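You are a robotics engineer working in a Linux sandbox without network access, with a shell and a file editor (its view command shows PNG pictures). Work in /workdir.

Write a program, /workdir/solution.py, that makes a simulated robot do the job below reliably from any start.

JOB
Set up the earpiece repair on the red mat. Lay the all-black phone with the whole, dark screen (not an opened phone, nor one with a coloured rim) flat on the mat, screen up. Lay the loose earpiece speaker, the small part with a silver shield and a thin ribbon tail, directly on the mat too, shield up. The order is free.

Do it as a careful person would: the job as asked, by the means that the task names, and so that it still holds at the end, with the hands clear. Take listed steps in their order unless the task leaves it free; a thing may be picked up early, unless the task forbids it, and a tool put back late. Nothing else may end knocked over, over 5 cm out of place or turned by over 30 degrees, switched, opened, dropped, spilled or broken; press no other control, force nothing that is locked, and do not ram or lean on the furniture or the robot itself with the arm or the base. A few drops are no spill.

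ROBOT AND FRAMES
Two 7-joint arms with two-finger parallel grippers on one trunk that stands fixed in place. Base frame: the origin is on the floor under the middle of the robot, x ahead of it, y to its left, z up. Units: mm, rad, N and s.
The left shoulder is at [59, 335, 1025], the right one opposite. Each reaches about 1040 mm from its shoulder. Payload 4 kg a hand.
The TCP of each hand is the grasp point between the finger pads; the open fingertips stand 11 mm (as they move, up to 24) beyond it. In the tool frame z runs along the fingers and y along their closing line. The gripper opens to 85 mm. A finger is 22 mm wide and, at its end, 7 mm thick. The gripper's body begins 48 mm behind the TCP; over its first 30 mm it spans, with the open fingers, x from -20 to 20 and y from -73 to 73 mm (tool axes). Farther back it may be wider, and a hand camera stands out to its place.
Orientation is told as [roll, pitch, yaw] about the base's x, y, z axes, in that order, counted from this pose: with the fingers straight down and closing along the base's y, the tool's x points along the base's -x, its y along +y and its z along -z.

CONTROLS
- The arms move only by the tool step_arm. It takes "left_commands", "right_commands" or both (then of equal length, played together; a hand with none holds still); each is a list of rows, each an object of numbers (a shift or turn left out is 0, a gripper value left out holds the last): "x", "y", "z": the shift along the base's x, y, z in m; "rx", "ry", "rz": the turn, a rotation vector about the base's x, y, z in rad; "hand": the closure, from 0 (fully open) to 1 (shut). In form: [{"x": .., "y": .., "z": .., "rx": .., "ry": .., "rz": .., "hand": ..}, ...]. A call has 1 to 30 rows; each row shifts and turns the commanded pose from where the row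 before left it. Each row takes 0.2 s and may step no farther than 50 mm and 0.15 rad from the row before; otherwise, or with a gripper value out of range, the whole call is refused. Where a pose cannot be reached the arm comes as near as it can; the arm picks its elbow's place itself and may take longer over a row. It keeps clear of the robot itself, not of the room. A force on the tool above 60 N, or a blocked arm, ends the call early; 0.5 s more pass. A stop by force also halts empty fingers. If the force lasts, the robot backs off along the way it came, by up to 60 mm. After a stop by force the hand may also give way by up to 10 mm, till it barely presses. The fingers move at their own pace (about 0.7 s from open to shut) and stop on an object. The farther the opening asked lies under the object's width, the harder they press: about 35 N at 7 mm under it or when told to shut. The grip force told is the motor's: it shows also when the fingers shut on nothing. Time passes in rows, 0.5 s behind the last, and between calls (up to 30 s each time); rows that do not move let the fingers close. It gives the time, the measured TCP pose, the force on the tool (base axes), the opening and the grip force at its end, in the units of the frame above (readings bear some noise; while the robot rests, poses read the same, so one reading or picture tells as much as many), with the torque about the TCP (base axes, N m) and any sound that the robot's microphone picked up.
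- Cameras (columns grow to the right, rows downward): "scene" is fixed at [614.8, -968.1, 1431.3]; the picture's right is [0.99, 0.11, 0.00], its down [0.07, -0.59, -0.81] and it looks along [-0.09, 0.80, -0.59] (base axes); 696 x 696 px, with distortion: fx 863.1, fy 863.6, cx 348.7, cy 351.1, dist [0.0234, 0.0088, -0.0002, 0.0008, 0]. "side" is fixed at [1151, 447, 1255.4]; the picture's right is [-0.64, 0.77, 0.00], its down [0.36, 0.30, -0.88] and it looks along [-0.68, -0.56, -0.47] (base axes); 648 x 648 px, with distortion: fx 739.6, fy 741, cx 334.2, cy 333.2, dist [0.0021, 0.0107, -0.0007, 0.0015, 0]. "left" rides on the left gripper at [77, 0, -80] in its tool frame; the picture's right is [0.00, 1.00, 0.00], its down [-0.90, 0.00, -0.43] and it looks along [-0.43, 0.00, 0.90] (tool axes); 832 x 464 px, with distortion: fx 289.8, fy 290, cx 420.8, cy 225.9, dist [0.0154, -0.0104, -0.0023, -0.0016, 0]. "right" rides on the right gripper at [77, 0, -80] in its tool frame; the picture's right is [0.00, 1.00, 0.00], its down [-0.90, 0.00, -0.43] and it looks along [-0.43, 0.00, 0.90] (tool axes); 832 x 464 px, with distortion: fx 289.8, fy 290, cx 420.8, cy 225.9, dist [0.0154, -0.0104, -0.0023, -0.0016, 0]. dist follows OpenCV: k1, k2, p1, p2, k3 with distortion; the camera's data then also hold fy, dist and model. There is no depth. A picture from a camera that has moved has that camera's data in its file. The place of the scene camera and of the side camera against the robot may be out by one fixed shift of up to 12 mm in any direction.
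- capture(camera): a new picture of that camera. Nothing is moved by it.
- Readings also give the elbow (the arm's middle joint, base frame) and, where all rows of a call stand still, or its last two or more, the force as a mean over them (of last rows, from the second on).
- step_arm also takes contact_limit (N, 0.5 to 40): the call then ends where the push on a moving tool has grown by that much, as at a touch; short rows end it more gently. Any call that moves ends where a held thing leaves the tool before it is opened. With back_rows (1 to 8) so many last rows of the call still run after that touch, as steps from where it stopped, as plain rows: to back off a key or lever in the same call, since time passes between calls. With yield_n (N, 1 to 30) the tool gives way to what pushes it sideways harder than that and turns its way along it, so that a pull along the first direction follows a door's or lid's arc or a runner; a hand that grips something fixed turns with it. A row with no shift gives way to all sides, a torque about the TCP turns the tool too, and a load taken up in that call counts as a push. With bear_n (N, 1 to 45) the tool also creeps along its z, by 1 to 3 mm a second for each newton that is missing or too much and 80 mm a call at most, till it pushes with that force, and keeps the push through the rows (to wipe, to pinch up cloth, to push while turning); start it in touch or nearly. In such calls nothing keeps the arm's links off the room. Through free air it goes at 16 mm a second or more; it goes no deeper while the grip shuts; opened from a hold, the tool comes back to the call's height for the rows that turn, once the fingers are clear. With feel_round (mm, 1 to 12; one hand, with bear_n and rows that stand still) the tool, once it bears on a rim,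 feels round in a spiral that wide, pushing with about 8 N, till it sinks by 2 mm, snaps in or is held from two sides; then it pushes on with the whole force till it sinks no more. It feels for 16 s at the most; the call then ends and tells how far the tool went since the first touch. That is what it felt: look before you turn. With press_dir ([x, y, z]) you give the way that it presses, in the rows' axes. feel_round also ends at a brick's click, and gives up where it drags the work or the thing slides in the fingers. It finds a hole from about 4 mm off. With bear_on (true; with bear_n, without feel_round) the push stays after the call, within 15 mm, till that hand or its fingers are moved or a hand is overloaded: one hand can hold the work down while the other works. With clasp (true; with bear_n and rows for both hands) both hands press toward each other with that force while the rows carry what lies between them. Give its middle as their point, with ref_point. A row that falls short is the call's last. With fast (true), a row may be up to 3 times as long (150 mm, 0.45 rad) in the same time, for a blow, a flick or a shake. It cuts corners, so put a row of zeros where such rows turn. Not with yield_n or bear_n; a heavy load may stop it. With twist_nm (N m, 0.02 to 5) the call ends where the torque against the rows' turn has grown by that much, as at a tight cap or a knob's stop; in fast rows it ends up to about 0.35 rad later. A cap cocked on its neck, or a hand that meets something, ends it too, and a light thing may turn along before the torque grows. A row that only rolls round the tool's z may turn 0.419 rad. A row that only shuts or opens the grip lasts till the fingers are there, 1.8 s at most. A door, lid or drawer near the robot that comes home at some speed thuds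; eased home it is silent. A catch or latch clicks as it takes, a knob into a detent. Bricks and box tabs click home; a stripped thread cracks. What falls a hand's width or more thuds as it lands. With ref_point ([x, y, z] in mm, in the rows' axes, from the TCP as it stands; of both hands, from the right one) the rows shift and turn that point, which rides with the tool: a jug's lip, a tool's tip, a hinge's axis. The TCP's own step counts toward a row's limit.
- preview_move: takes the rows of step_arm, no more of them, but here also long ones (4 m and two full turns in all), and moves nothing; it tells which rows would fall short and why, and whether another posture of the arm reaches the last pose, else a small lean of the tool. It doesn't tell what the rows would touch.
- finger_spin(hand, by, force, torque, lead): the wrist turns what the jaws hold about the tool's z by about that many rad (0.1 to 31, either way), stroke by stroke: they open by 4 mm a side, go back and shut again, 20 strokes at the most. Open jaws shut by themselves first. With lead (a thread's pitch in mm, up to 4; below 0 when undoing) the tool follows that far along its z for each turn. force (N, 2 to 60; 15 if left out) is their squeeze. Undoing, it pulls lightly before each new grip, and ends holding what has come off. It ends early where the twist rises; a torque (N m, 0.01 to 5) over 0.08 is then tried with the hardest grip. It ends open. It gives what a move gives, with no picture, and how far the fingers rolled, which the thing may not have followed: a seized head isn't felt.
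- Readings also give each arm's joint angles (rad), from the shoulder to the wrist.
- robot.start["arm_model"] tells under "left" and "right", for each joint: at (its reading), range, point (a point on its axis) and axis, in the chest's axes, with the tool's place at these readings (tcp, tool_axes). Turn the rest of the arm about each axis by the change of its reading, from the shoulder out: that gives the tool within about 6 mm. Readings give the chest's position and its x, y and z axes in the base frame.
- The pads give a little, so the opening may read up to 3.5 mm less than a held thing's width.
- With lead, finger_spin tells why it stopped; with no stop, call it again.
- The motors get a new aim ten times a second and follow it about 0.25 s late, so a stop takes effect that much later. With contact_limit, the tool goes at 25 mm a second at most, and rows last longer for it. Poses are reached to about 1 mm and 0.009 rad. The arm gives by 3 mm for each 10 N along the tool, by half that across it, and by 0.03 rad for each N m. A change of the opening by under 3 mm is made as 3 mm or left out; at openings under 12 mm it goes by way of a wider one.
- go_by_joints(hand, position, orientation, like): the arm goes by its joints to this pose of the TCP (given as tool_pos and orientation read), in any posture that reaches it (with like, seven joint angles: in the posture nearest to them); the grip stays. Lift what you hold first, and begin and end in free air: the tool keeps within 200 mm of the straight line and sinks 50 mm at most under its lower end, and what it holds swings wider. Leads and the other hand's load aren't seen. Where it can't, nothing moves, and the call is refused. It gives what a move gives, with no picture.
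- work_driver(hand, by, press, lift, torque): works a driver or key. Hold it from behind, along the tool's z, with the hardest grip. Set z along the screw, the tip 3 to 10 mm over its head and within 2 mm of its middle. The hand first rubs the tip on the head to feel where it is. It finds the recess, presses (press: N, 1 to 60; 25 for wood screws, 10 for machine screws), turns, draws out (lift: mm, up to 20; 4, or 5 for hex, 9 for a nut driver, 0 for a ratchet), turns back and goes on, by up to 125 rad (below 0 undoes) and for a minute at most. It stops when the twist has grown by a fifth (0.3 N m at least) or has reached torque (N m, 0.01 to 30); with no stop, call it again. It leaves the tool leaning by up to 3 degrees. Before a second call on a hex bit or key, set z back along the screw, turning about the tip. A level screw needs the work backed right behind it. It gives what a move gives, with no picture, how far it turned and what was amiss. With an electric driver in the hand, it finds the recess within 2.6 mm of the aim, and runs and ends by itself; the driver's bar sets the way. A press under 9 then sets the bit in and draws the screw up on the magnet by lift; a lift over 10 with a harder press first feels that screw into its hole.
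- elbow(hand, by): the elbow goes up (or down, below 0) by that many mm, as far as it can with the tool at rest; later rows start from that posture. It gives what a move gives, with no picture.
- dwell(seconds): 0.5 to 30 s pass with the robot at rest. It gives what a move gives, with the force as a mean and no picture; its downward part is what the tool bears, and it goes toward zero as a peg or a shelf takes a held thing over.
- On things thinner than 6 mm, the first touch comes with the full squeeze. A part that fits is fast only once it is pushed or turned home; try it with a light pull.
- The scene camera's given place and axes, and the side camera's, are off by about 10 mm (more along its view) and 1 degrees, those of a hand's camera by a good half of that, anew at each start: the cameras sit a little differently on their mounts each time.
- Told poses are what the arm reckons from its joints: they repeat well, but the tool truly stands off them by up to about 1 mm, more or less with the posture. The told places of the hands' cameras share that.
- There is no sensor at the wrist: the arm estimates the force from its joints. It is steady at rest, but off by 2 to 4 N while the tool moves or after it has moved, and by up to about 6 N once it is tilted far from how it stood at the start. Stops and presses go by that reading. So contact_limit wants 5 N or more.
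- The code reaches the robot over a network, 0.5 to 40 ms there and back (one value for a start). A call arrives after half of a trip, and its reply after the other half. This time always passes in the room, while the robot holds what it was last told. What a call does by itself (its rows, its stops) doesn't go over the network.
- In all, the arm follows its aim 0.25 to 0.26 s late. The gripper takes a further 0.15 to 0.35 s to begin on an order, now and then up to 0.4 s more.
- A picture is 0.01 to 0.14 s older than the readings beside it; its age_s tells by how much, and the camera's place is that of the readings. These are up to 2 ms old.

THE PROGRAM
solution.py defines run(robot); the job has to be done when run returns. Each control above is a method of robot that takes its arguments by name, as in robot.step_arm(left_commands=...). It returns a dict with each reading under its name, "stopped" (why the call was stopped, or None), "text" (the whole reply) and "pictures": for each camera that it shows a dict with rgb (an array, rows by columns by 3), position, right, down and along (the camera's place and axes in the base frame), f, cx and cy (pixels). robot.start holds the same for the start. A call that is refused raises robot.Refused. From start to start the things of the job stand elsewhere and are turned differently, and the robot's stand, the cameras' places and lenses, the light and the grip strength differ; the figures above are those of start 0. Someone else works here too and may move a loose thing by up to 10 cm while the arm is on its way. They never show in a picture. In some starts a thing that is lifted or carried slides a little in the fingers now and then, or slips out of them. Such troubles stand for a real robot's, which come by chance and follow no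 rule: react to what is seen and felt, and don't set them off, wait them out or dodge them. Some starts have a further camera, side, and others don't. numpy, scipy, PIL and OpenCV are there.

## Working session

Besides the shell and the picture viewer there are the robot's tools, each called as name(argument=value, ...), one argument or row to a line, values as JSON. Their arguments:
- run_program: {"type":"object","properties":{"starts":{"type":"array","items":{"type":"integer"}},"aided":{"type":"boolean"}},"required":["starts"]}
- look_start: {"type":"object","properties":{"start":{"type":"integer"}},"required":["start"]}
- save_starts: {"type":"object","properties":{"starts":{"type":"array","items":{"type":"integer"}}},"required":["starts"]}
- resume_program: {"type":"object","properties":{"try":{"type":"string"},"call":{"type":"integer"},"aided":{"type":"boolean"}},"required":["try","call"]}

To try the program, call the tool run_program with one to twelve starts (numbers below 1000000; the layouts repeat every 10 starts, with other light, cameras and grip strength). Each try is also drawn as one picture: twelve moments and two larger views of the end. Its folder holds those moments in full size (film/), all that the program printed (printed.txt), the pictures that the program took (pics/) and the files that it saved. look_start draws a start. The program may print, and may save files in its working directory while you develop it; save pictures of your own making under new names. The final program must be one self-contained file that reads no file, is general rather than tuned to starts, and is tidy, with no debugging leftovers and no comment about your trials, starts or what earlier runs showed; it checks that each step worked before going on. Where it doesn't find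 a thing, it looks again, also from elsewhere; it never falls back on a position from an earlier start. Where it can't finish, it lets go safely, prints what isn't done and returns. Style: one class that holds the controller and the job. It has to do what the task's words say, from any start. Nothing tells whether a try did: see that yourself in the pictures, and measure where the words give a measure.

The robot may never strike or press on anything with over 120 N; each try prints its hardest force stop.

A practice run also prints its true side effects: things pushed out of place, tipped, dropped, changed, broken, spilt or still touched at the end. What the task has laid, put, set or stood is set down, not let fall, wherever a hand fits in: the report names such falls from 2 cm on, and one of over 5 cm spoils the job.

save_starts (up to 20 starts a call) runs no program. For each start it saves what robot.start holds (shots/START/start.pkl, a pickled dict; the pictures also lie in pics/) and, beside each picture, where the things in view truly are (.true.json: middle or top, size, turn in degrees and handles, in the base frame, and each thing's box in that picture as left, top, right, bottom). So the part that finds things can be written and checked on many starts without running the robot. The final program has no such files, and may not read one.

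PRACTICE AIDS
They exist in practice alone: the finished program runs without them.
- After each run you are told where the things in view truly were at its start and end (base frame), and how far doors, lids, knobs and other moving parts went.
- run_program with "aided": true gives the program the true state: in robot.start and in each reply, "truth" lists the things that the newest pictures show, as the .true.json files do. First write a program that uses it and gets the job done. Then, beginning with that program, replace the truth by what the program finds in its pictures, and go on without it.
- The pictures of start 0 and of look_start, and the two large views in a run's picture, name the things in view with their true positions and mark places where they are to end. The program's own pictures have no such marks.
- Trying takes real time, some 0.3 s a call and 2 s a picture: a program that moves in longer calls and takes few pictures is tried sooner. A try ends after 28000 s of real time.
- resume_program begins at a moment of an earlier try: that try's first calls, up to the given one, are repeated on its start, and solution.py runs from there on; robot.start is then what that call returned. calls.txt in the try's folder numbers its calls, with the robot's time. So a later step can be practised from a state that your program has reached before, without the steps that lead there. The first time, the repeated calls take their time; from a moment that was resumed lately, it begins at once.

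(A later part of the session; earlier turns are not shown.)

```bash
cd /workdir; ls runs/002_start3 runs/002_start3/pics; cut -c1-420 runs/002_start3/printed.txt | grep -v '^truth' | grep -v '^move \[729. 254. 785'
```

```text
runs/002_start3:
calls.txt
film
film.png
log1.pkl
pics
printed.txt
solution.py

runs/002_start3/pics:
000_left.json
000_left.png
000_right.json
000_right.png
000_scene.json
000_scene.png
000_side.json
000_side.png
005_left.json
005_left.png
006_right.json
006_right.png
008_left.json
008_left.png
010_left.json
010_left.png
013_left.json
013_left.png
015_left.json
015_left.png
017_left.json
017_left.png
020_left.json
020_left.png
068_right.json
068_right.png
070_right.json
070_right.png
072_right.json
072_right.png
075_right.json
075_right.png
077_right.json
077_right.png
079_right.json
079_right.png
085_right.json
085_right.png
joints 8.8 None [599.9, 250.1, 960.0] [0.0, 0.436, 3.142] [1.9, 1.5, -0.4] 85.2 [0.117, 0.384, -0.099, 1.778, 0.229, 0.564, -0.368] []
joints 15.1 None [599.9, -250.2, 960.0] [0.003, 0.434, 3.138] [0.8, -0.5, 0.1] 85.2 [0.099, 0.387, -0.127, 1.775, 0.258, 0.572, -0.401] []
clock: 15.1
left_tool_pos: [599.9, 250.1, 959.9]
left_orientation: [0.0, 0.436, 3.14]
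left_wrist_force: [2.3, 1.6, -0.3]
left_moment: [-0.3, 0.01, -0.08]
left_width: 85.2
left_grasp_force: 0.2
left_joint angles: [0.117, 0.384, -0.099, 1.778, 0.229, 0.564, -0.368]
left_elbow: [216.8, 317.1, 1415.2]
right_tool_pos: [599.9, -250.2, 960.0]
right_orientation: [0.003, 0.434, 3.138]
right_wrist_force: [0.8, -0.5, 0.1]
right_moment: [0.02, 0.02, 0.19]
right_width: 85.2
right_grasp_force: 0.0
right_joint angles: [0.099, 0.387, -0.127, 1.775, 0.258, 0.572, -0.401]
right_elbow: [218.1, -320.1, 1415.1]
chest position: [-0.1, -0.1, 1024.8]
chest axes: [[1.0, 0.0, 0.0], [0.0, 1.0, 0.0], [0.0, 0.0, 1.0]]
taken ['stopped', 'text', 'taken', 'truth', 'pictures']
move [715.4  14.  946.4] 17.0 None [715.7, 13.8, 946.8] [-0.003, 0.433, 3.142] [3.3, 1.2, -0.1] 85.2 [0.536, 0.829, -0.01, 1.004, 0.281, 0.953, -0.665] []
move [751.5  70.6 906.3] 19.0 None [751.4, 70.0, 907.5] [0.002, 0.441, 2.264] [1.0, 1.0, -0.2] 85.2 [0.047, 0.956, -0.517, 0.983, 0.223, 0.895, 0.487] []
move [751.5 -42.6 906.3] 22.4 None [749.3, -22.9, 904.5] [0.007, 0.44, -2.552] [3.2, 1.1, -1.5] 85.2 [0.635, 1.33, 0.25, 0.04, 0.161, 1.6, -1.166] []
move [768.7  14.  884.7] 23.9 None [756.0, -7.5, 896.1] [-0.017, 0.307, -2.793] [1.3, 1.4, -0.4] 85.2 [0.553, 1.323, 0.199, 0.04, 0.052, 1.597, -0.866] []
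clock: 23.9
left_tool_pos: [756.0, -7.5, 896.1]
left_orientation: [-0.017, 0.307, -2.793]
left_wrist_force: [1.3, 1.4, -0.4]
left_moment: [-0.31, 0.05, 0.05]
left_width: 85.2
left_grasp_force: 0.0
left_joint angles: [0.553, 1.323, 0.199, 0.04, 0.052, 1.597, -0.866]
left_elbow: [410.1, 120.1, 1126.9]
left hand out of reach, approached as far as the arm can: row 3 (row 3: joint 4 at its end (1 is at the shoulder); short by 9.0 mm and 0.14 rad)
right_tool_pos: [599.8, -250.1, 960.1]
right_orientation: [0.003, 0.435, -3.138]
right_wrist_force: [0.4, -0.5, -0.1]
right_moment: [-0.01, 0.05, 0.19]
right_width: 85.2
right_grasp_force: 0.1
right_joint angles: [0.093, 0.386, -0.133, 1.775, 0.255, 0.571, -0.387]
right_elbow: [218.0, -321.1, 1414.9]
left joints allow a turn about the tool's z of: [3.84, -2.094]
chest position: [-0.1, -0.1, 1024.8]
chest axes: [[1.0, 0.0, 0.0], [0.0, 1.0, 0.0], [0.0, 0.0, 1.0]]
move [763.1 241.  849.6] 26.5 None [763.1, 242.1, 851.0] [0.0, 0.344, -3.14] [2.7, 2.9, -1.1] 85.2 [0.141, 0.892, -0.007, 1.166, 0.082, 0.745, -0.197] []
move [757.3 241.  789.9] 27.5 None [757.6, 240.4, 788.9] [0.0, 0.347, -3.14] [1.8, 1.0, -0.3] 85.2 [0.15, 0.962, 0.003, 1.241, 0.086, 0.597, -0.213] []
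move [729. 254. 860.] 28.8 None [728.6, 253.9, 859.3] [0.002, 0.004, 3.142] [1.2, 1.6, -0.9] 85.2 [0.096, 1.049, -0.044, 0.735, 0.037, 1.354, -0.126] []
move [729. 254. 757.] 37.0 stopped in row 29 (left hand): the force on the tool changed by as much as was asked; the commanded pose now lies on the row's line, as far along as the tool got [729.5, 254.3, 760.9] [0.0, 0.0, -3.142] [0.3, 1.9, 1.2] 85.2 [0.098, 1.157, -0.038, 0.82, 0.038, 1.164, -0.129] []
  dwell w=85 38.0 None [729.4, 254.3, 760.9] [0.0, 0.0, -3.142] [0.4, 1.8, 0.6] 85.2 [0.098, 1.157, -0.038, 0.822, 0.038, 1.164, -0.127] []
move [729. 254. 757.] 46.8 stopped in row 28 (left hand): the force on the tool changed by as much as was asked; the commanded pose now lies on the row's line, as far along as the tool got [728.9, 253.8, 763.7] [0.0, 0.0, -3.142] [0.8, 1.7, 1.1] 78.3 [0.098, 1.152, -0.037, 0.824, 0.037, 1.168, -0.129] []
  dwell w=78 47.8 None [729.0, 253.8, 763.7] [0.0, 0.0, -3.142] [1.1, 1.8, 0.7] 78.3 [0.098, 1.152, -0.037, 0.822, 0.037, 1.168, -0.129] []
move [729. 254. 757.] 56.0 stopped in row 25 (left hand): the force on the tool changed by as much as was asked; the commanded pose now lies on the row's line, as far along as the tool got [729.3, 254.0, 765.4] [0.0, 0.0, -3.142] [1.8, 0.6, 0.0] 72.3 [0.098, 1.15, -0.037, 0.819, 0.035, 1.173, -0.127] []
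  dwell w=72 57.0 None [729.4, 254.0, 765.4] [0.0, 0.0, -3.142] [2.1, 0.4, -0.3] 72.3 [0.098, 1.15, -0.037, 0.819, 0.035, 1.173, -0.127] []
move [729. 254. 757.] 64.1 stopped in row 20 (left hand): the force on the tool changed by as much as was asked; the commanded pose now lies on the row's line, as far along as the tool got [729.1, 253.8, 771.0] [0.0, -0.002, -3.142] [1.0, 1.0, 0.7] 50.4 [0.099, 1.145, -0.037, 0.815, 0.035, 1.185, -0.127] []
  dwell w=50 65.1 None [729.2, 253.7, 771.0] [0.0, -0.002, -3.142] [1.3, 0.8, 0.3] 50.4 [0.099, 1.145, -0.035, 0.815, 0.035, 1.185, -0.127] []
move [729. 254. 757.] 71.8 stopped in row 16 (left hand): the force on the tool changed by as much as was asked; the commanded pose now lies on the row's line, as far along as the tool got [728.8, 253.7, 773.7] [-0.005, -0.004, 3.142] [0.8, 0.9, 1.9] 30.3 [0.103, 1.141, -0.031, 0.812, 0.037, 1.192, -0.131] []
  dwell w=30 72.8 None [728.9, 253.7, 773.7] [-0.005, -0.002, -3.142] [1.0, 0.7, 1.5] 30.3 [0.103, 1.141, -0.031, 0.81, 0.037, 1.192, -0.131] []
move [729. 254. 757.] 79.3 stopped in row 17 (left hand): the force on the tool changed by as much as was asked; the commanded pose now lies on the row's line, as far along as the tool got [728.4, 254.0, 774.2] [-0.005, -0.003, 3.142] [1.2, 0.9, 1.0] 12.0 [0.103, 1.14, -0.031, 0.812, 0.037, 1.194, -0.129] []
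  dwell w=12 80.3 None [728.5, 253.9, 774.3] [-0.005, -0.003, 3.142] [1.6, 0.6, 0.4] 12.3 [0.103, 1.14, -0.031, 0.812, 0.037, 1.192, -0.129] []
move [729. 254. 757.] 86.6 stopped in row 15 (left hand): the force on the tool changed by as much as was asked; the commanded pose now lies on the row's line, as far along as the tool got [728.6, 253.6, 773.9] [0.0, -0.005, -3.141] [1.8, 1.5, 1.3] 0.0 [0.099, 1.143, -0.035, 0.806, 0.031, 1.197, -0.126] []
  dwell w=0 87.6 None [728.7, 253.6, 773.9] [0.002, -0.005, -3.141] [1.9, 1.3, 1.1] 0.0 [0.099, 1.143, -0.035, 0.806, 0.031, 1.197, -0.126] []
clock: 88.3
left_tool_pos: [729.1, 254.5, 784.9]
left_orientation: [0.002, -0.005, -3.141]
left_wrist_force: [1.6, 1.3, -1.5]
left_moment: [-0.16, 0.14, -0.1]
left_width: 0.0
left_grasp_force: 18.1
left_joint angles: [0.098, 1.131, -0.035, 0.799, 0.031, 1.218, -0.124]
left_elbow: [439.0, 298.0, 1203.8]
right_tool_pos: [599.9, -249.9, 960.0]
right_orientation: [0.003, 0.435, -3.138]
right_wrist_force: [0.6, -0.4, 0.2]
right_moment: [0.02, 0.09, 0.16]
right_width: 85.2
right_grasp_force: 0.0
right_joint angles: [0.093, 0.387, -0.133, 1.775, 0.255, 0.571, -0.389]
right_elbow: [218.0, -321.1, 1414.9]
left joints allow a turn about the tool's z of: [3.491, -3.316]
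chest position: [-0.1, -0.1, 1024.8]
chest axes: [[1.0, 0.0, 0.0], [0.0, 1.0, 0.0], [0.0, 0.0, 1.0]]
move [729. 254. 860.] 89.7 None [728.1, 254.0, 860.0] [-0.004, 0.002, -3.14] [1.1, 0.7, 0.4] 85.2 [0.103, 1.049, -0.031, 0.731, 0.031, 1.36, -0.126] []
move [600 330 960] 91.5 None [600.8, 329.8, 960.4] [0.0, 0.442, 3.136] [2.3, 1.2, 0.3] 85.2 [-0.054, 0.365, -0.065, 1.808, 0.042, 0.527, -0.026] []
move [715.4  14.  946.4] 93.6 None [716.0, 14.0, 946.4] [0.0, 0.435, -3.14] [1.3, -1.0, 1.7] 85.2 [0.564, 0.871, -0.035, 0.922, 0.311, 1.002, -0.702] []
move [751.5  70.6 906.3] 95.7 None [736.4, 46.7, 922.3] [-0.005, 0.442, 2.624] [-0.1, -0.6, 1.2] 85.2 [0.667, 1.302, 0.138, 0.052, 0.267, 1.602, -1.126] []
move [751.5 -42.6 906.3] 98.6 None [750.6, -42.4, 906.8] [0.0, 0.435, -2.266] [-0.3, -0.2, -0.2] 85.2 [0.106, 0.976, -0.504, 0.935, 0.241, 0.916, 0.44] []
move [768.7  14.  884.7] 100.6 None [762.5, -2.3, 889.7] [-0.035, 0.192, -2.902] [0.8, 0.2, 1.0] 85.2 [0.433, 1.323, -0.216, 0.045, 0.218, 1.578, -0.199] []
move [ 730. -270.  933.] 103.7 None [728.8, -270.9, 932.7] [0.003, 0.347, -1.569] [-0.7, -1.1, -0.2] 85.2 [-0.23, 1.073, -0.63, 0.623, 0.199, 1.501, 1.466] []
move [ 770. -240.  853.] 104.9 None [770.5, -240.1, 853.9] [0.0, 0.349, -1.571] [0.2, -2.1, 0.5] 85.2 [-0.113, 1.276, -0.593, 0.384, 0.216, 1.511, 1.491] []
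0 [ 7.59437276e-17  3.42020143e-01 -9.39692621e-01] {'stopped': None, 'text': 'every row is in reach', 'every row is in reach': '', 'truth': [{'name': 'black phone', 'centre': [790.0, -210.0, 753.0], 'size': [72.0, 147.0, 6.0], 'yaw': 0.0, 'tilt': 0, 'foot_top_z': [750.0, 756.0]}, {'name': 'red silicone mat', 'centre': [799.0, 14.0, 751.0], 'size': [249.0, 194.0, 2.0], 'yaw': -92.0, 'tilt': 0, 'foot_top_z': [750.0, 7
2 [-0.0327948   0.34202014 -0.93912019] {'stopped': None, 'text': 'right hand would fall short: row 3 (row 3: joint 4 at its end (1 is at the shoulder); short by 10.0 mm and 0.017 rad; no clear posture reaches the last pose from here; it does with the tool turned by [0.175, -0.175, -0.07] rad about the base axes)', 'right hand would fall short': 'row 3 (row 3: joint 4 at its end (1 is at the shoulder); short by 10.0 
-2 [ 0.0327948   0.34202014 -0.93912019] {'stopped': None, 'text': 'every row is in reach', 'every row is in reach': '', 'truth': [{'name': 'black phone', 'centre': [790.0, -210.0, 753.0], 'size': [72.0, 147.0, 6.0], 'yaw': 0.0, 'tilt': 0, 'foot_top_z': [750.0, 756.0]}, {'name': 'red silicone mat', 'centre': [799.0, 14.0, 751.0], 'size': [249.0, 194.0, 2.0], 'yaw': -92.0, 'tilt': 0, 'foot_top_z': [750.0, 752.0]}, {'n
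move [ 790. -225.  803.] 105.9 None [789.7, -224.2, 802.5] [0.0, 0.349, -1.571] [-0.9, -0.3, -0.3] 85.2 [-0.03, 1.438, -0.572, 0.134, 0.218, 1.574, 1.525] []
move [ 600 -330  960] 109.5 None [600.6, -330.7, 960.4] [-0.002, 0.434, -3.138] [1.3, -1.0, 0.5] 85.2 [-0.086, 0.37, -0.106, 1.801, 0.073, 0.539, -0.054] []
```

View /workdir/runs/002_start3/film.png

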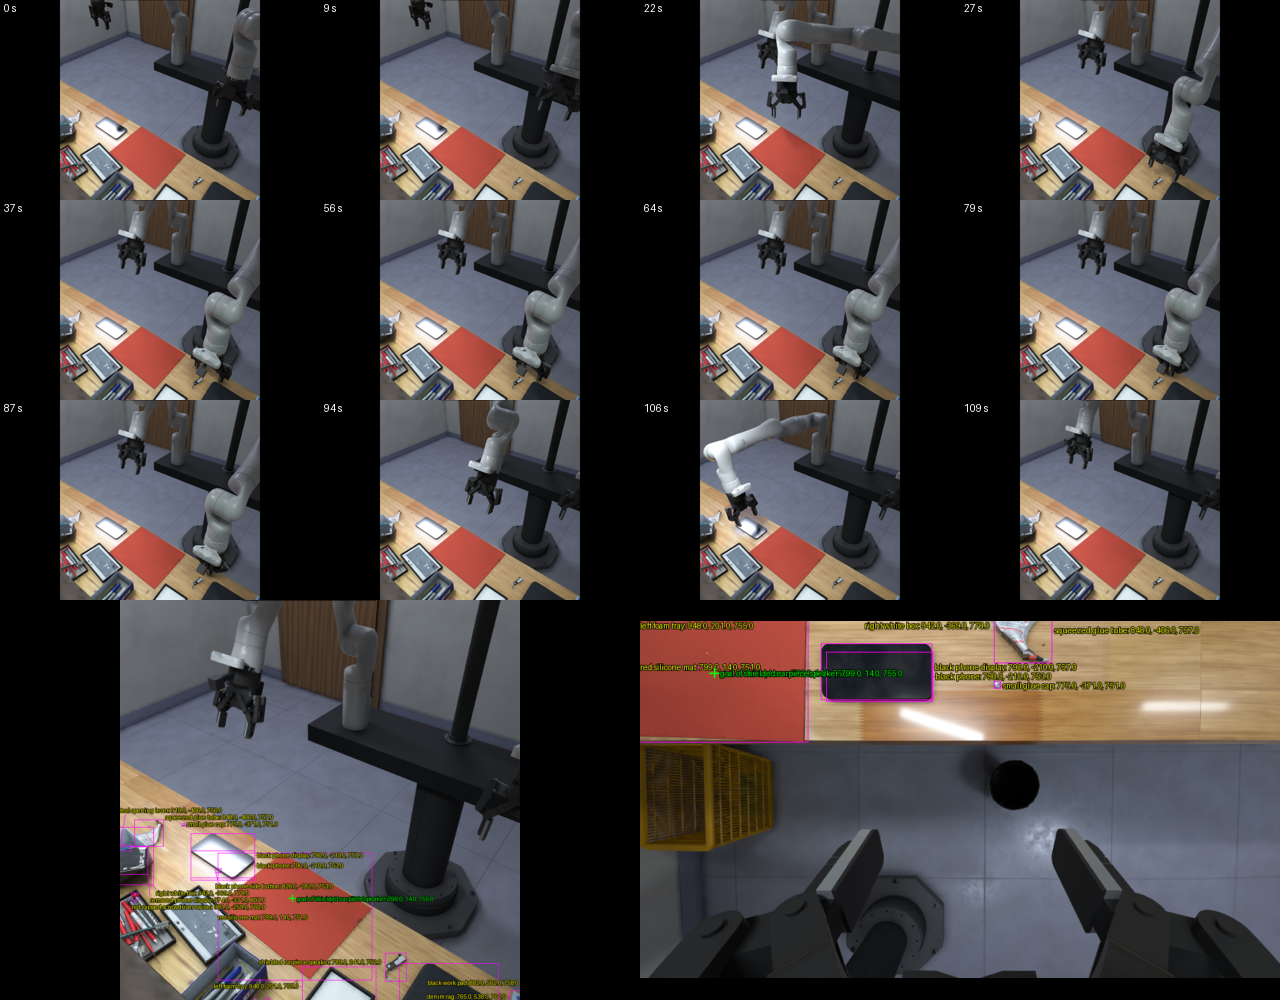

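```bash
cd /workdir; cat > mont.py <<'EOF'
import sys
from PIL import Image, ImageDraw
def mont(files,out,cols=2,w=832):
    ims=[Image.open(f).convert('RGB') if isinstance(f,str) else Image.fromarray(f) for f in files]
    h=int(w*ims[0].size[1]/ims[0].size[0])
    W=Image.new('RGB',(cols*w,h*((len(ims)+cols-1)//cols)))
    for i,im in enumerate(ims):
        im=im.resize((w,h),Image.LANCZOS)
        if isinstance(files[i],str): ImageDraw.Draw(im).text((3,3),'/'.join(files[i].split('/')[-3::2]),fill=(0,255,0))
        W.paste(im,((i%cols)*w,(i//cols)*h))
    W.save(out)
if __name__=='__main__':
    mont(sys.argv[4:],sys.argv[1],int(sys.argv[2]),int(sys.argv[3]))
EOF
P=runs/002_start3/pics; python3 mont.py /tmp/a.png 2 832 $P/008_left.png $P/010_left.png $P/017_left.png $P/020_left.png $P/068_right.png $P/077_right.png $P/079_right.png $P/085_right.png
```

```text
(no output)
```

View /tmp/a.png

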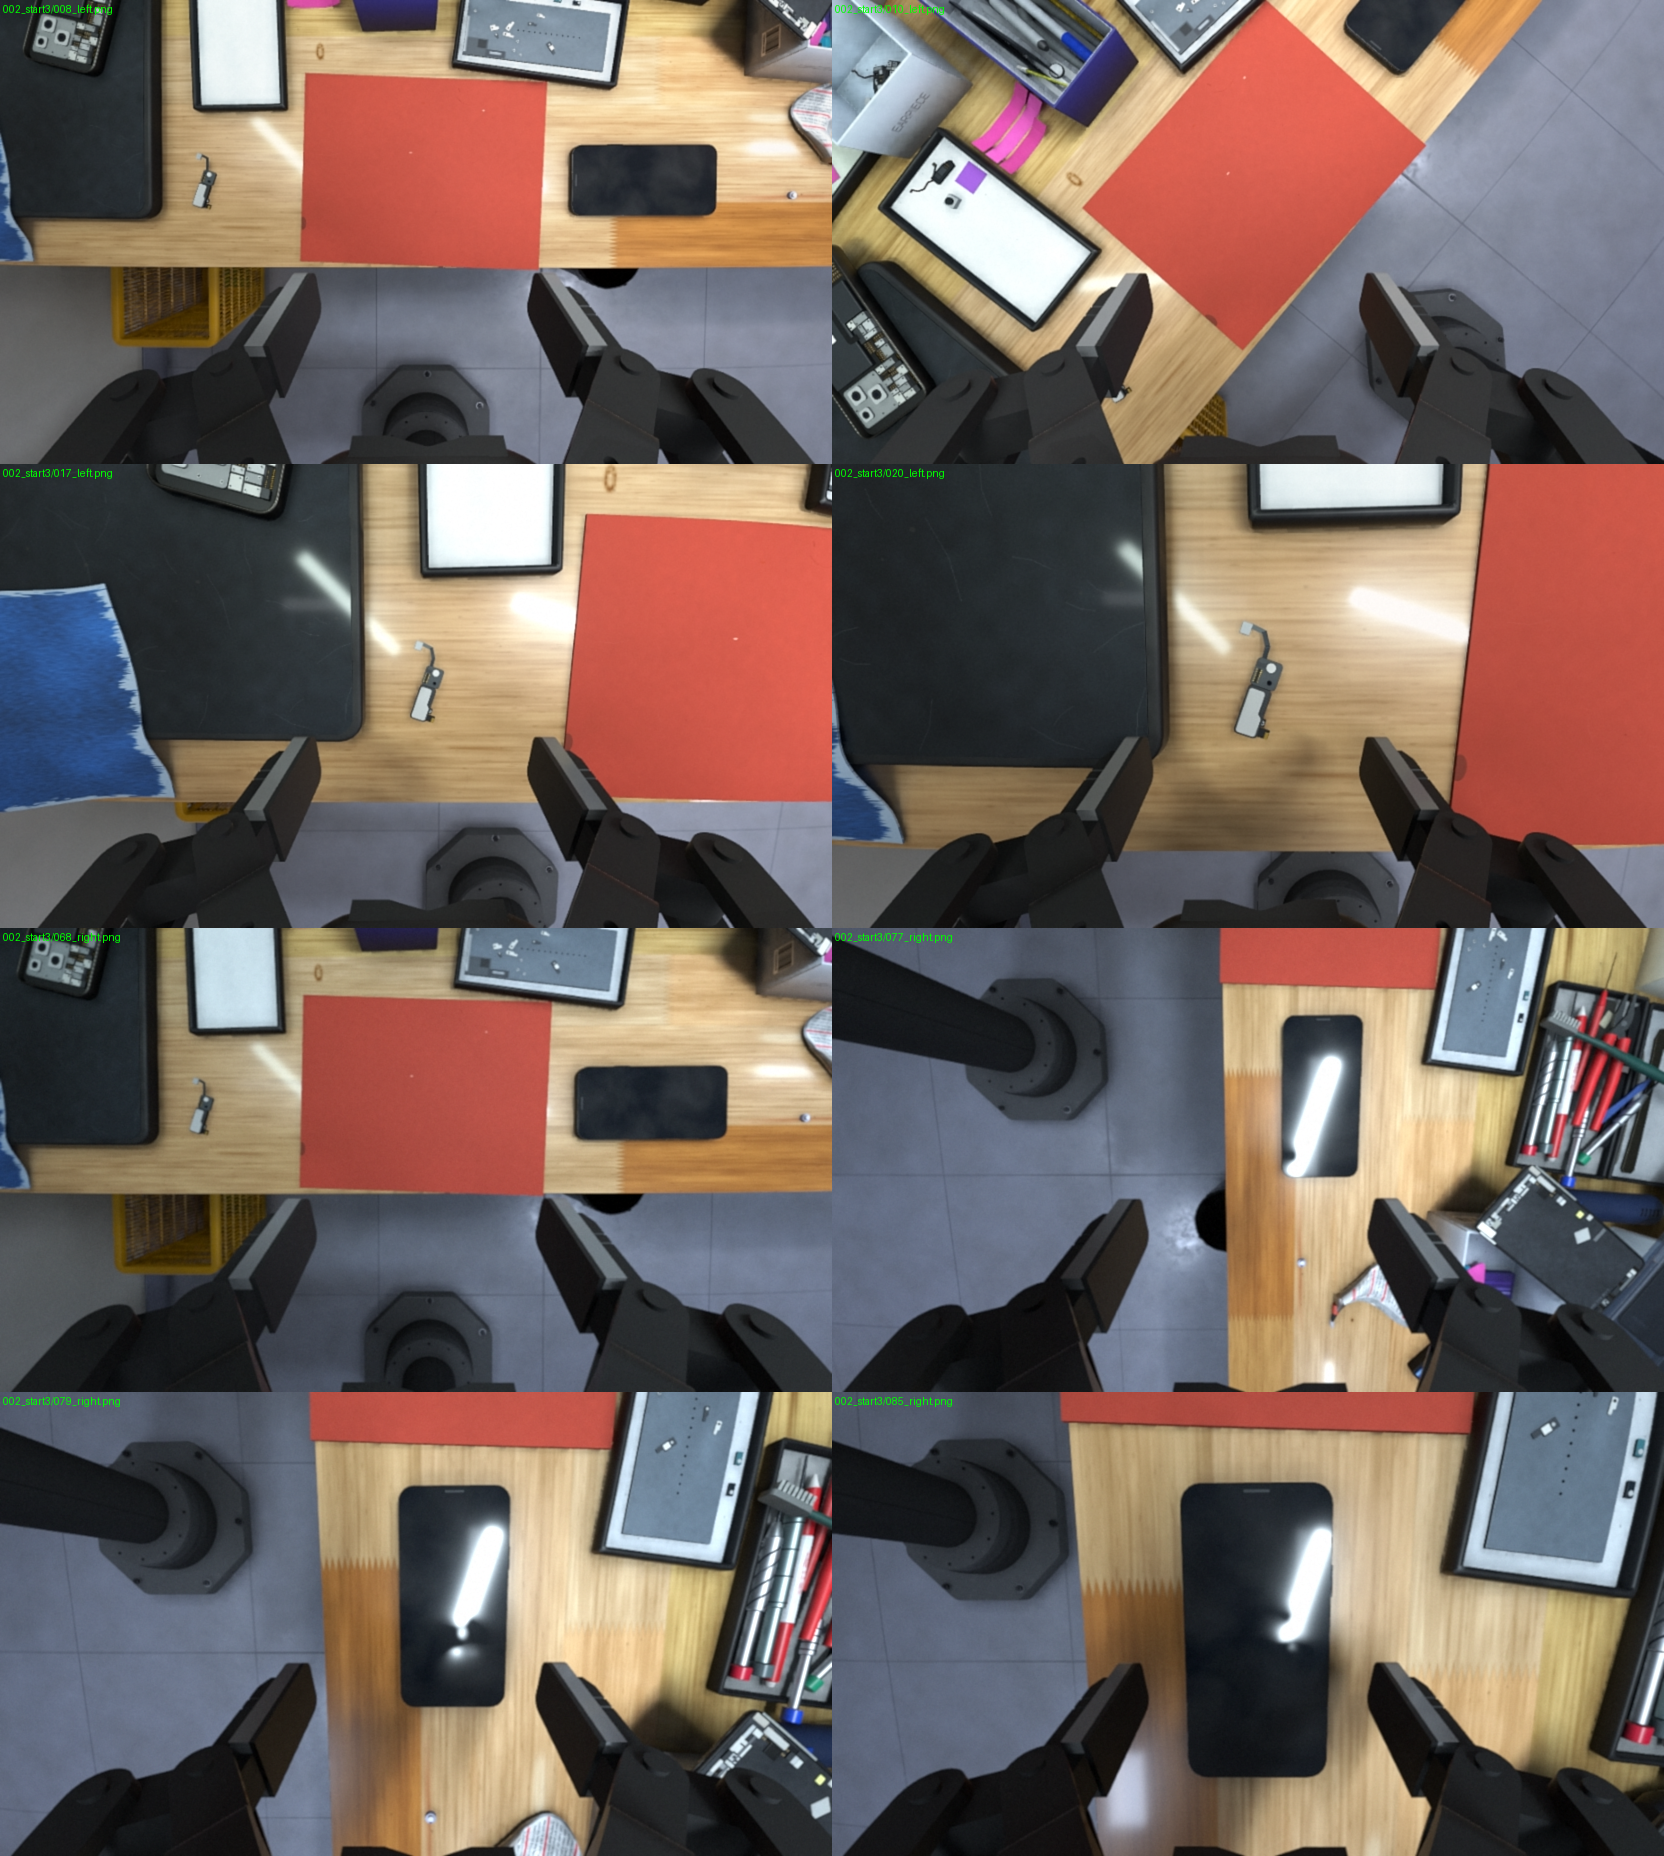

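```bash
cd /workdir; cat > cal0.py <<'EOF'
import pickle, numpy as np, cv2, time
from scipy.spatial.transform import Rotation as Rot
from scipy.optimize import least_squares
np.set_printoptions(precision=2,suppress=True)
def frame(p,m):
    A=np.c_[p['right'],p['down'],p['along']]
    return p['position']+A@m[:3], A@Rot.from_rotvec(m[3:]).as_matrix()
def K(p): return np.array([[p['f'],0,p['cx']],[0,p.get('fy',p['f']),p['cy']],[0,0,1]])
def rays(p,px):
    u=cv2.undistortPoints(np.asarray(px,float).reshape(-1,1,2),K(p),np.array(p['dist'])).reshape(-1,2)
    return np.c_[u,np.ones(len(u))]
def onplane(p,m,r,z):
    o,A=frame(p,m); d=r@A.T
    return o[:2]+d[:,:2]*((z-o[2])/d[:,2:])
def project(p,m,P):
    o,A=frame(p,m); c=(P-o)@A
    return cv2.projectPoints(c.reshape(-1,3),np.zeros(3),np.zeros(3),K(p),np.array(p['dist']))[0].reshape(P.shape[:-1]+(2,))
def matedge(p):
    im=cv2.GaussianBlur(p['rgb'].astype(np.float32),(0,0),0.8); R,G,B=cv2.split(im)
    red=R-2*G+B
    mask=((red>0.16*(R+G+B))&(B<1.25*G+5)&(R>1.5*B)&(R>40)).astype(np.uint8)
    mask=cv2.morphologyEx(mask,cv2.MORPH_OPEN,np.ones((5,5)))
    n,lab,st,_=cv2.connectedComponentsWithStats(mask)
    k=1+np.argmax(st[1:,4]); blob=(lab==k).astype(np.uint8)
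    f=red-0.5*np.median(red[blob>0])
    near=cv2.morphologyEx(blob,cv2.MORPH_GRADIENT,np.ones((5,5)))>0
    a,b=f[:,:-1],f[:,1:]; r,c=np.nonzero((a*b<0)&near[:,:-1]); P1=np.c_[c+a[r,c]/(a[r,c]-b[r,c]),r]
    a,b=f[:-1],f[1:]; r,c=np.nonzero((a*b<0)&near[:-1]); P2=np.c_[c,r+a[r,c]/(a[r,c]-b[r,c])]
    return np.r_[P1,P2]
def rectdist(P,c,yaw,size):
    u=(P-c)@np.array([[np.cos(yaw),-np.sin(yaw)],[np.sin(yaw),np.cos(yaw)]])
    return np.max(np.abs(u)-np.array(size)/2,axis=1)
def calib(ps,mat0):
    E=[rays(p,matedge(p)[::3]) for p in ps]
    def res(x):
        out=[rectdist(onplane(p,x[:6],e,x[8]),x[6:8],x[9],x[10:12]) for p,e in zip(ps,E)]
        return np.concatenate(out+[x[:3]/4,x[3:6]/0.01])
    x=np.r_[np.zeros(6),mat0]
    for s in(5,1,.4):
        r=least_squares(res,x,loss='cauchy',f_scale=s,x_scale=[1,1,1,.004,.004,.004,1,1,1,.005,1,1]); x=r.x
    return x,np.median(np.abs(r.fun))
def topdown(p,m,c,half,z,s,yaw=0):
    g=np.arange(-half*s,half*s+1)/s
    U,V=np.meshgrid(g,-g)
    P=np.dstack([c[0]+U*np.cos(yaw)-V*np.sin(yaw),c[1]+U*np.sin(yaw)+V*np.cos(yaw),np.full(U.shape,float(z))])
    px=project(p,m,P).astype(np.float32)
    return cv2.remap(p['rgb'],px,None,cv2.INTER_CUBIC)
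if __name__=='__main__':
    log=pickle.load(open('runs/002_start3/log1.pkl','rb'))
    L=[r['pictures'][h] for h,r in log if h=='left']; Rr=[r['pictures'][h] for h,r in log if h=='right']
    M={}
    for n,ps in(('l',L[1:5]),('l3',L[1:4]),('lall',L),('r',Rr[1:5]),('r3',Rr[1:4]),('rall',Rr)):
        t=time.time();x,e=calib(ps,[805,10,745,np.radians(-90),249,194]); M[n]=x[:6]
        print(n,x[:3],np.degrees(x[3:6]),x[6:9],np.degrees(x[9]),x[10:],e,time.time()-t)
    a=topdown(L[-1],M['lall'],(789,241),35,754,12,np.radians(-19))
    b=topdown(Rr[-1],M['rall'],(790,-210),84,754,5)
    for im,s,half in((a,12,35),(b,5,84)):
        for k in range(-half//10*10,half+1,10):
            cv2.line(im,((half+k)*s,0),((half+k)*s,15),(0,255,0)); cv2.line(im,(0,(half+k)*s),(15,(half+k)*s),(0,255,0))
        cv2.drawMarker(im,(half*s,half*s),(0,255,0))
    cv2.imwrite('/tmp/a.png',np.hstack([a,b])[:,:,::-1])
EOF
python3 cal0.py
```

```text
l [-0.44  5.03  1.26] [-0.18 -0.35  0.92] [797.93  14.02 750.91] -93.14863837212783 [245.93 191.65] 0.11345064861196619 0.38672757148742676
l3 [  0.15   4.08 -49.04] [-0.34 -0.35  0.07] [797.86  14.17 803.47] -92.30482957477325 [243.71 189.97] 0.12115235760323628 0.08440041542053223
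lall [-1.01  5.51 -1.93] [-0.16 -0.07 -0.13] [798.    13.83 751.16] -92.07694783437861 [248.73 193.74] 0.17072323252302368 0.17938876152038574
r [1.85 5.14 4.5 ] [-0.77 -0.92 -0.44] [799.69  14.21 751.21] -91.59273086887481 [248.5  193.62] 0.1393617787991701 0.10841560363769531
r3 [ 1.7   4.86 53.23] [-0.68 -1.02  0.82] [800.    14.01 703.95] -92.83759155891019 [247.18 192.67] 0.10782458335678768 0.11164307594299316
rall [-0.22  5.21  4.81] [-0.75 -0.58  0.14] [799.67  13.91 751.56] -92.1238065476799 [247.86 193.21] 0.1643266527261602 0.1905994415283203
```

View /tmp/a.png

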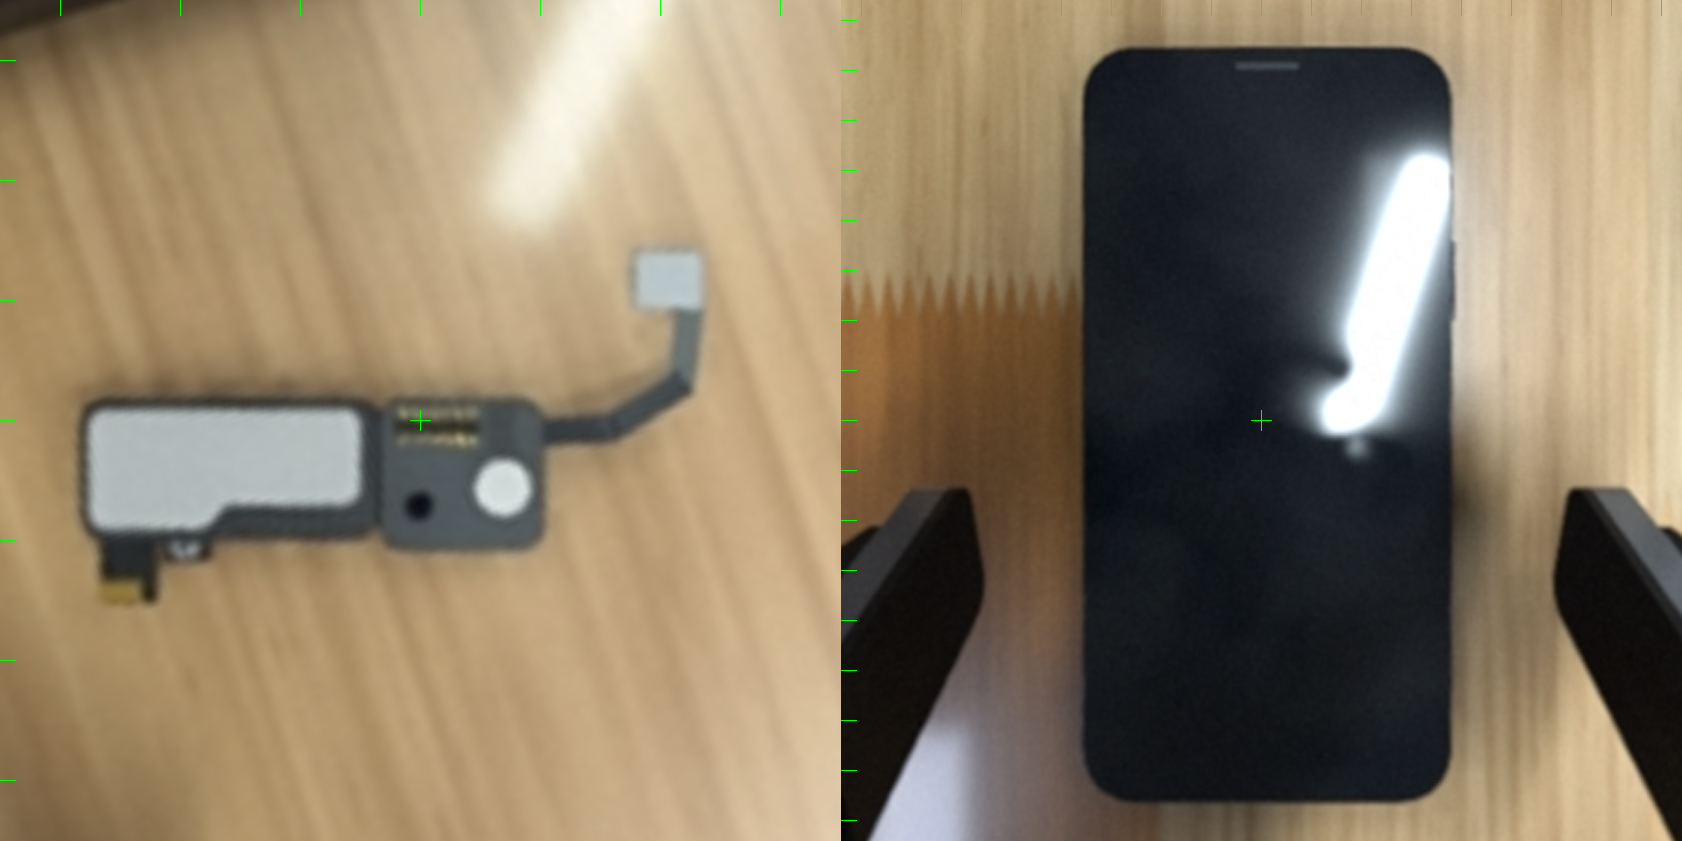

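```bash
cd /workdir; cat > main.py <<'EOF'
"""Lay the black phone and the loose earpiece speaker on the red mat.

Lengths are in mm, angles in rad, all in the base frame.

A hand pose is [x, y, z, heading, tilt, lean]. The heading is the compass
direction of the hand's camera side; the jaws close across it. Tilt swings the
fingers toward the heading and lean swings them to its left: both gain reach.

A thing (or the mat) is a record of its middle xy, the yaw of its long axis and
the height z of what it lies on.
"""
from types import SimpleNamespace as Record

import cv2
import numpy as np
from scipy.optimize import least_squares, minimize
from scipy.spatial.transform import Rotation

HANDS = {"right": -1, "left": 1}
FULL_OPEN = 85.0
FINGER_WIDTH, FINGER_THICKNESS = 22.0, 7.0
TIP_REACH = ([0, 12, 30, 50, 72, 78, 85], [24.0, 24.2, 23.7, 21.0, 15.5, 13.7, 11.0])  # by opening
TIP_CLEARANCE = 0.6   # of the shut fingertips over the bench
CARRY_HEIGHT = 18.0   # clears the trays, yet a slip is a harmless fall
TOUCH_FORCE = 6.0
MIN_SLACK = 6.0       # reach that is always kept in reserve
MAX_ROUNDS = 12

MAT = Record(size=(249.0, 194.0), height=2.0, radius=0.0)
# grip: where the jaws close, in the thing's axes (the phone's middle is clear of its buttons).
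PHONE = Record(name="phone", size=(147.0, 72.0), height=8.0, radius=10.0,
               grip=(0.0, 0.0), width=72.0, opening=FULL_OPEN, easy_tilt=0.35)
SPEAKER = Record(name="speaker", size=(53.0, 30.0), height=4.0, radius=0.0,
                 grip=(-4.5, -3.9), width=12.0, opening=26.0, easy_tilt=0.17)
# The speaker from above, shield up, in drawing order: (grey level, outline).
SPEAKER_PARTS = [
    (0.22, [(-26.2, 2.1), (-1.2, 2.1), (-1.2, -9.4), (-26.2, -9.4)]),
    (0.33, [(-1.2, 2.2), (12.3, 2.2), (12.3, -10.4), (-1.2, -10.4)]),
    (0.18, [(-24.7, -9.4), (-15.5, -9.4), (-15.5, -11.4), (-19.8, -11.4), (-19.8, -14.8), (-24.7, -14.8)]),
    (0.32, [(12.3, 0.5), (17.8, 0.6), (23.1, 3.9), (23.4, 9.6), (25.4, 9.6), (24.9, 2.8), (18.3, -1.3),
            (12.3, -1.4)]),
    (0.78, [(19.8, 9.6), (25.5, 9.6), (25.5, 14.6), (19.8, 14.6)]),
    (0.78, [(-25.5, 1.4), (-3.0, 1.4), (-3.0, -6.7), (-14.0, -6.7), (-15.7, -8.7), (-25.5, -8.7)]),
    (0.85, [(8.9 + 2.3 * np.cos(a), -5.2 + 2.3 * np.sin(a)) for a in np.arange(12) * np.pi / 6]),
    (0.08, [(2.0 + 1.1 * np.cos(a), -6.8 + 1.1 * np.sin(a)) for a in np.arange(12) * np.pi / 6]),
]


def wrap(angle):
    return (angle + np.pi) % (2 * np.pi) - np.pi


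def turned(points, angle):
    """Points of the plane, turned about the origin."""
    c, s = np.cos(angle), np.sin(angle)
    return np.asarray(points, float) @ np.array([[c, s], [-s, c]])


def grid(half_x, half_y, step):
    """An array of points [row, column, xy] that is centred on the origin."""
    nx, ny = int(round(half_x / step)), int(round(half_y / step))
    return np.dstack(np.meshgrid(np.arange(-nx, nx + 1), np.arange(-ny, ny + 1))) * float(step)


def outside(points, xy, yaw, size, radius=0.0):
    """Signed distance of points from a rounded rectangle; below 0 inside."""
    q = np.abs(turned(points - np.asarray(xy), -yaw)) - np.asarray(size) / 2 + radius
    return np.linalg.norm(np.maximum(q, 0), axis=-1) + np.minimum(q.max(axis=-1), 0) - radius


def tool_axes(pose):
    """The tool's axes, as columns, for one pose or an array of poses."""
    angles = np.asarray(pose)[..., [3, 5, 4]] * [1, 1, -1]
    return Rotation.from_euler("ZXY", angles).as_matrix() * [1, -1, -1]


def tip_depth(pose, opening):
    """How far the lowest fingertip corner lies under the TCP."""
    up = tool_axes(pose)[..., 2, :]
    return (np.abs(up[..., 0]) * FINGER_WIDTH / 2 + np.abs(up[..., 1]) * (opening / 2 + FINGER_THICKNESS)
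            - up[..., 2] * np.interp(opening, *TIP_REACH))


def raised(pose, by):
    return pose + [0, 0, by, 0, 0, 0]


def robust(errors, scale):
    """Errors, shrunk so that least squares on them ignores outliers (Cauchy loss)."""
    return scale * np.sign(errors) * np.sqrt(np.log1p((errors / scale) ** 2))


def correlation(a, b):
    a, b = a - a.mean(), b - b.mean()
    return float(a @ b / (np.linalg.norm(a) * np.linalg.norm(b) + 1e-9))


class Setback(Exception):
    """A step did not work; the job looks again and goes on."""


class EarpieceSetup:
    """The controller and the job."""

    def __init__(self, robot):
        self.robot = robot
        self.state = robot.start
        self.mounts = {}     # camera -> its measured shift and turn on the mount
        self.seen = {}       # name -> where the thing was last seen
        self.mat = None
        self.out = None      # the hand that is over the bench
        self.holding = None  # what that hand holds
        self.arms = {hand: self.measure_arm(hand) for hand in HANDS}

    # ------------------------------------------------------------------ job

    def run(self):
        undone = [PHONE, SPEAKER]
        try:
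            self.prepare()
            for _ in range(MAX_ROUNDS):
                try:
                    undone = self.inspect()
                    known = [kind for kind in undone if kind.name in self.seen]
                    if not known:
                        break
                    self.bring(known[0])
                except (Setback, self.robot.Refused) as trouble:
                    print(f"Trying again: {trouble}")
                    self.let_go()
            else:
                undone = self.inspect()
        except (Setback, self.robot.Refused) as trouble:
            print(f"Cannot go on: {trouble}")
        try:
            self.let_go()
            self.withdraw()
        except (Setback, self.robot.Refused) as trouble:
            print(f"The hands could not be drawn back: {trouble}")
        for kind in undone:
            print(f"Not done: the {kind.name} was not seen lying on the mat, face up.")
        if not undone:
            print("Done: the phone and the speaker lie on the mat.")

    def prepare(self):
        """Find the mat, turn both hands into their working posture and calibrate their cameras."""
        self.find_mat()
        for hand in HANDS:
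            self.unwind(hand)
        for hand in reversed(HANDS):
            self.calibrate(hand)

    def inspect(self):
        """Look for both things afresh; return those that do not lie on the mat yet."""
        overview = self.look_at(self.out or "right", self.mat.xy, 310)
        self.track_mat(overview)
        for kind in (PHONE, SPEAKER):
            self.search(kind, overview)
        return [kind for kind in (PHONE, SPEAKER) if not self.is_laid(kind)]

    def is_laid(self, kind):
        thing = self.seen.get(kind.name)
        if thing is None:
            return False
        area = thing.xy + turned(self.footprint(kind), thing.yaw)
        apart = kind is PHONE or self.gap_to_other(kind, area) > 0
        return apart and self.mat_margin(area) > 5

    def bring(self, kind):
        """Take one thing by its sides and set it down on the mat."""
        hand, plan = self.line_up(kind)
        self.straddle(hand, kind, plan.grip)
        if plan.place is None:
            self.draw_nearer(hand, kind)
            return
        self.grasp(hand, kind)
        self.carry(hand, kind, plan)
        self.let_go()

    def line_up(self, kind):
        """Come down over the thing, looking, until it is seen to lie where the grip was planned."""
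        hand, plan = self.plan(kind)
        for height in (70, 30, 30, 30, 30, 30):
            before = self.seen[kind.name]
            self.travel(hand, self.pulled_in(hand, raised(plan.grip, height)))
            view = self.look(hand)
            thing = self.locate(kind, view, before.xy, 130)
            if thing is None:
                raise Setback(f"the {kind.name} is not where it was")
            self.seen[kind.name] = thing
            same_hand, (hand, plan) = hand, self.plan(kind, hand)
            if height <= 30 and hand == same_hand and np.linalg.norm(thing.xy - before.xy) < 5:
                return hand, plan
        raise Setback(f"the {kind.name} does not lie still")

    def straddle(self, hand, kind, grip):
        """Lower the open fingers beside the thing till they touch, and check that it is between them."""
        above = self.pulled_in(hand, raised(grip, 22))
        self.travel(hand, above, opening=kind.opening)
        self.move(hand, above, step=5)
        if not self.touch_down(hand, raised(grip, -14)):
            raise Setback(f"no bench was felt beside the {kind.name}")
        touch = self.pose(hand)
        stroke = tip_depth(touch, kind.width) - tip_depth(touch, kind.opening)
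        self.move(hand, raised(np.r_[grip[:2], touch[2], grip[3:]], stroke + TIP_CLEARANCE), step=3)
        before = self.seen[kind.name]
        thing = self.locate(kind, self.look(hand), before.xy, 15)
        if thing is None or np.linalg.norm(thing.xy - before.xy) > 5 or abs(np.sin(thing.yaw - before.yaw)) > 0.12:
            raise Setback(f"the {kind.name} is not squarely between the fingers")

    def draw_nearer(self, hand, kind):
        """Slide a thing that is too far off for a level grip toward the robot, with the farther finger."""
        pose = self.pose(hand)
        across = turned([0, -np.sign(pose[5])], pose[3])
        self.move(hand, pose + np.r_[60 * across, 0, 0, 0, 0], step=4, contact=15)
        self.move(hand, self.pose(hand) - np.r_[4 * across, 0, 0, 0, 0], step=4)
        self.seen[kind.name].xy = self.seen[kind.name].xy + 54 * across
        self.let_go()

    def grasp(self, hand, kind):
        self.set_jaws(hand, kind.width - 8)
        self.holding = kind
        self.check_hold(hand)

    def check_hold(self, hand):
        kind, width = self.holding, self.state[hand + "_width"]
        if not kind.width - 4.5 < width < kind.width + 4:
            self.holding = None if width < kind.width else kind
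            raise Setback(f"the jaws, {width:.0f} mm apart, do not hold the {kind.name}")

    def carry(self, hand, kind, plan):
        """Carry the held thing low over the bench, to just above its place on the mat."""
        start = self.pose(hand)
        place = raised(plan.place, start[2] - plan.grip[2])
        level = max(start[2], place[2] - MAT.height) + CARRY_HEIGHT
        try:
            for pose, step in ((start, 5), (place, 12)):
                self.move(hand, np.r_[pose[:2], level, pose[3:]], step=step)
                self.check_hold(hand)
        finally:
            shift = self.pose(hand) - start
            thing = self.seen[kind.name]
            thing.xy = start[:2] + shift[:2] + turned(thing.xy - start[:2], shift[3])
            thing.yaw += shift[3]

    def let_go(self):
        """Set down whatever is held, open the jaws and lift the hand clear."""
        hand = self.out
        if hand is None:
            return
        if self.holding is not None:
            kind, pose = self.holding, self.pose(hand)
            pose[2] = self.mat.z + tip_depth(pose, kind.width) - 10
            if not self.touch_down(hand, pose):
                print(f"No support was felt under the {kind.name}.")
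            self.holding = None
            self.set_jaws(hand, kind.opening)
        pose = self.pose(hand)
        if pose[2] < self.mat.z + 70:
            self.move(hand, np.r_[pose[:2], pose[2] + 15, pose[3:]], step=5)
            self.move(hand, self.pulled_in(hand, np.r_[pose[:2], self.mat.z + 90, pose[3:]]), step=20)

    # ------------------------------------------------------------- planning

    def plan(self, kind, in_use=None):
        """The better hand with its grip and place poses; without a place, the thing is to be drawn nearer."""
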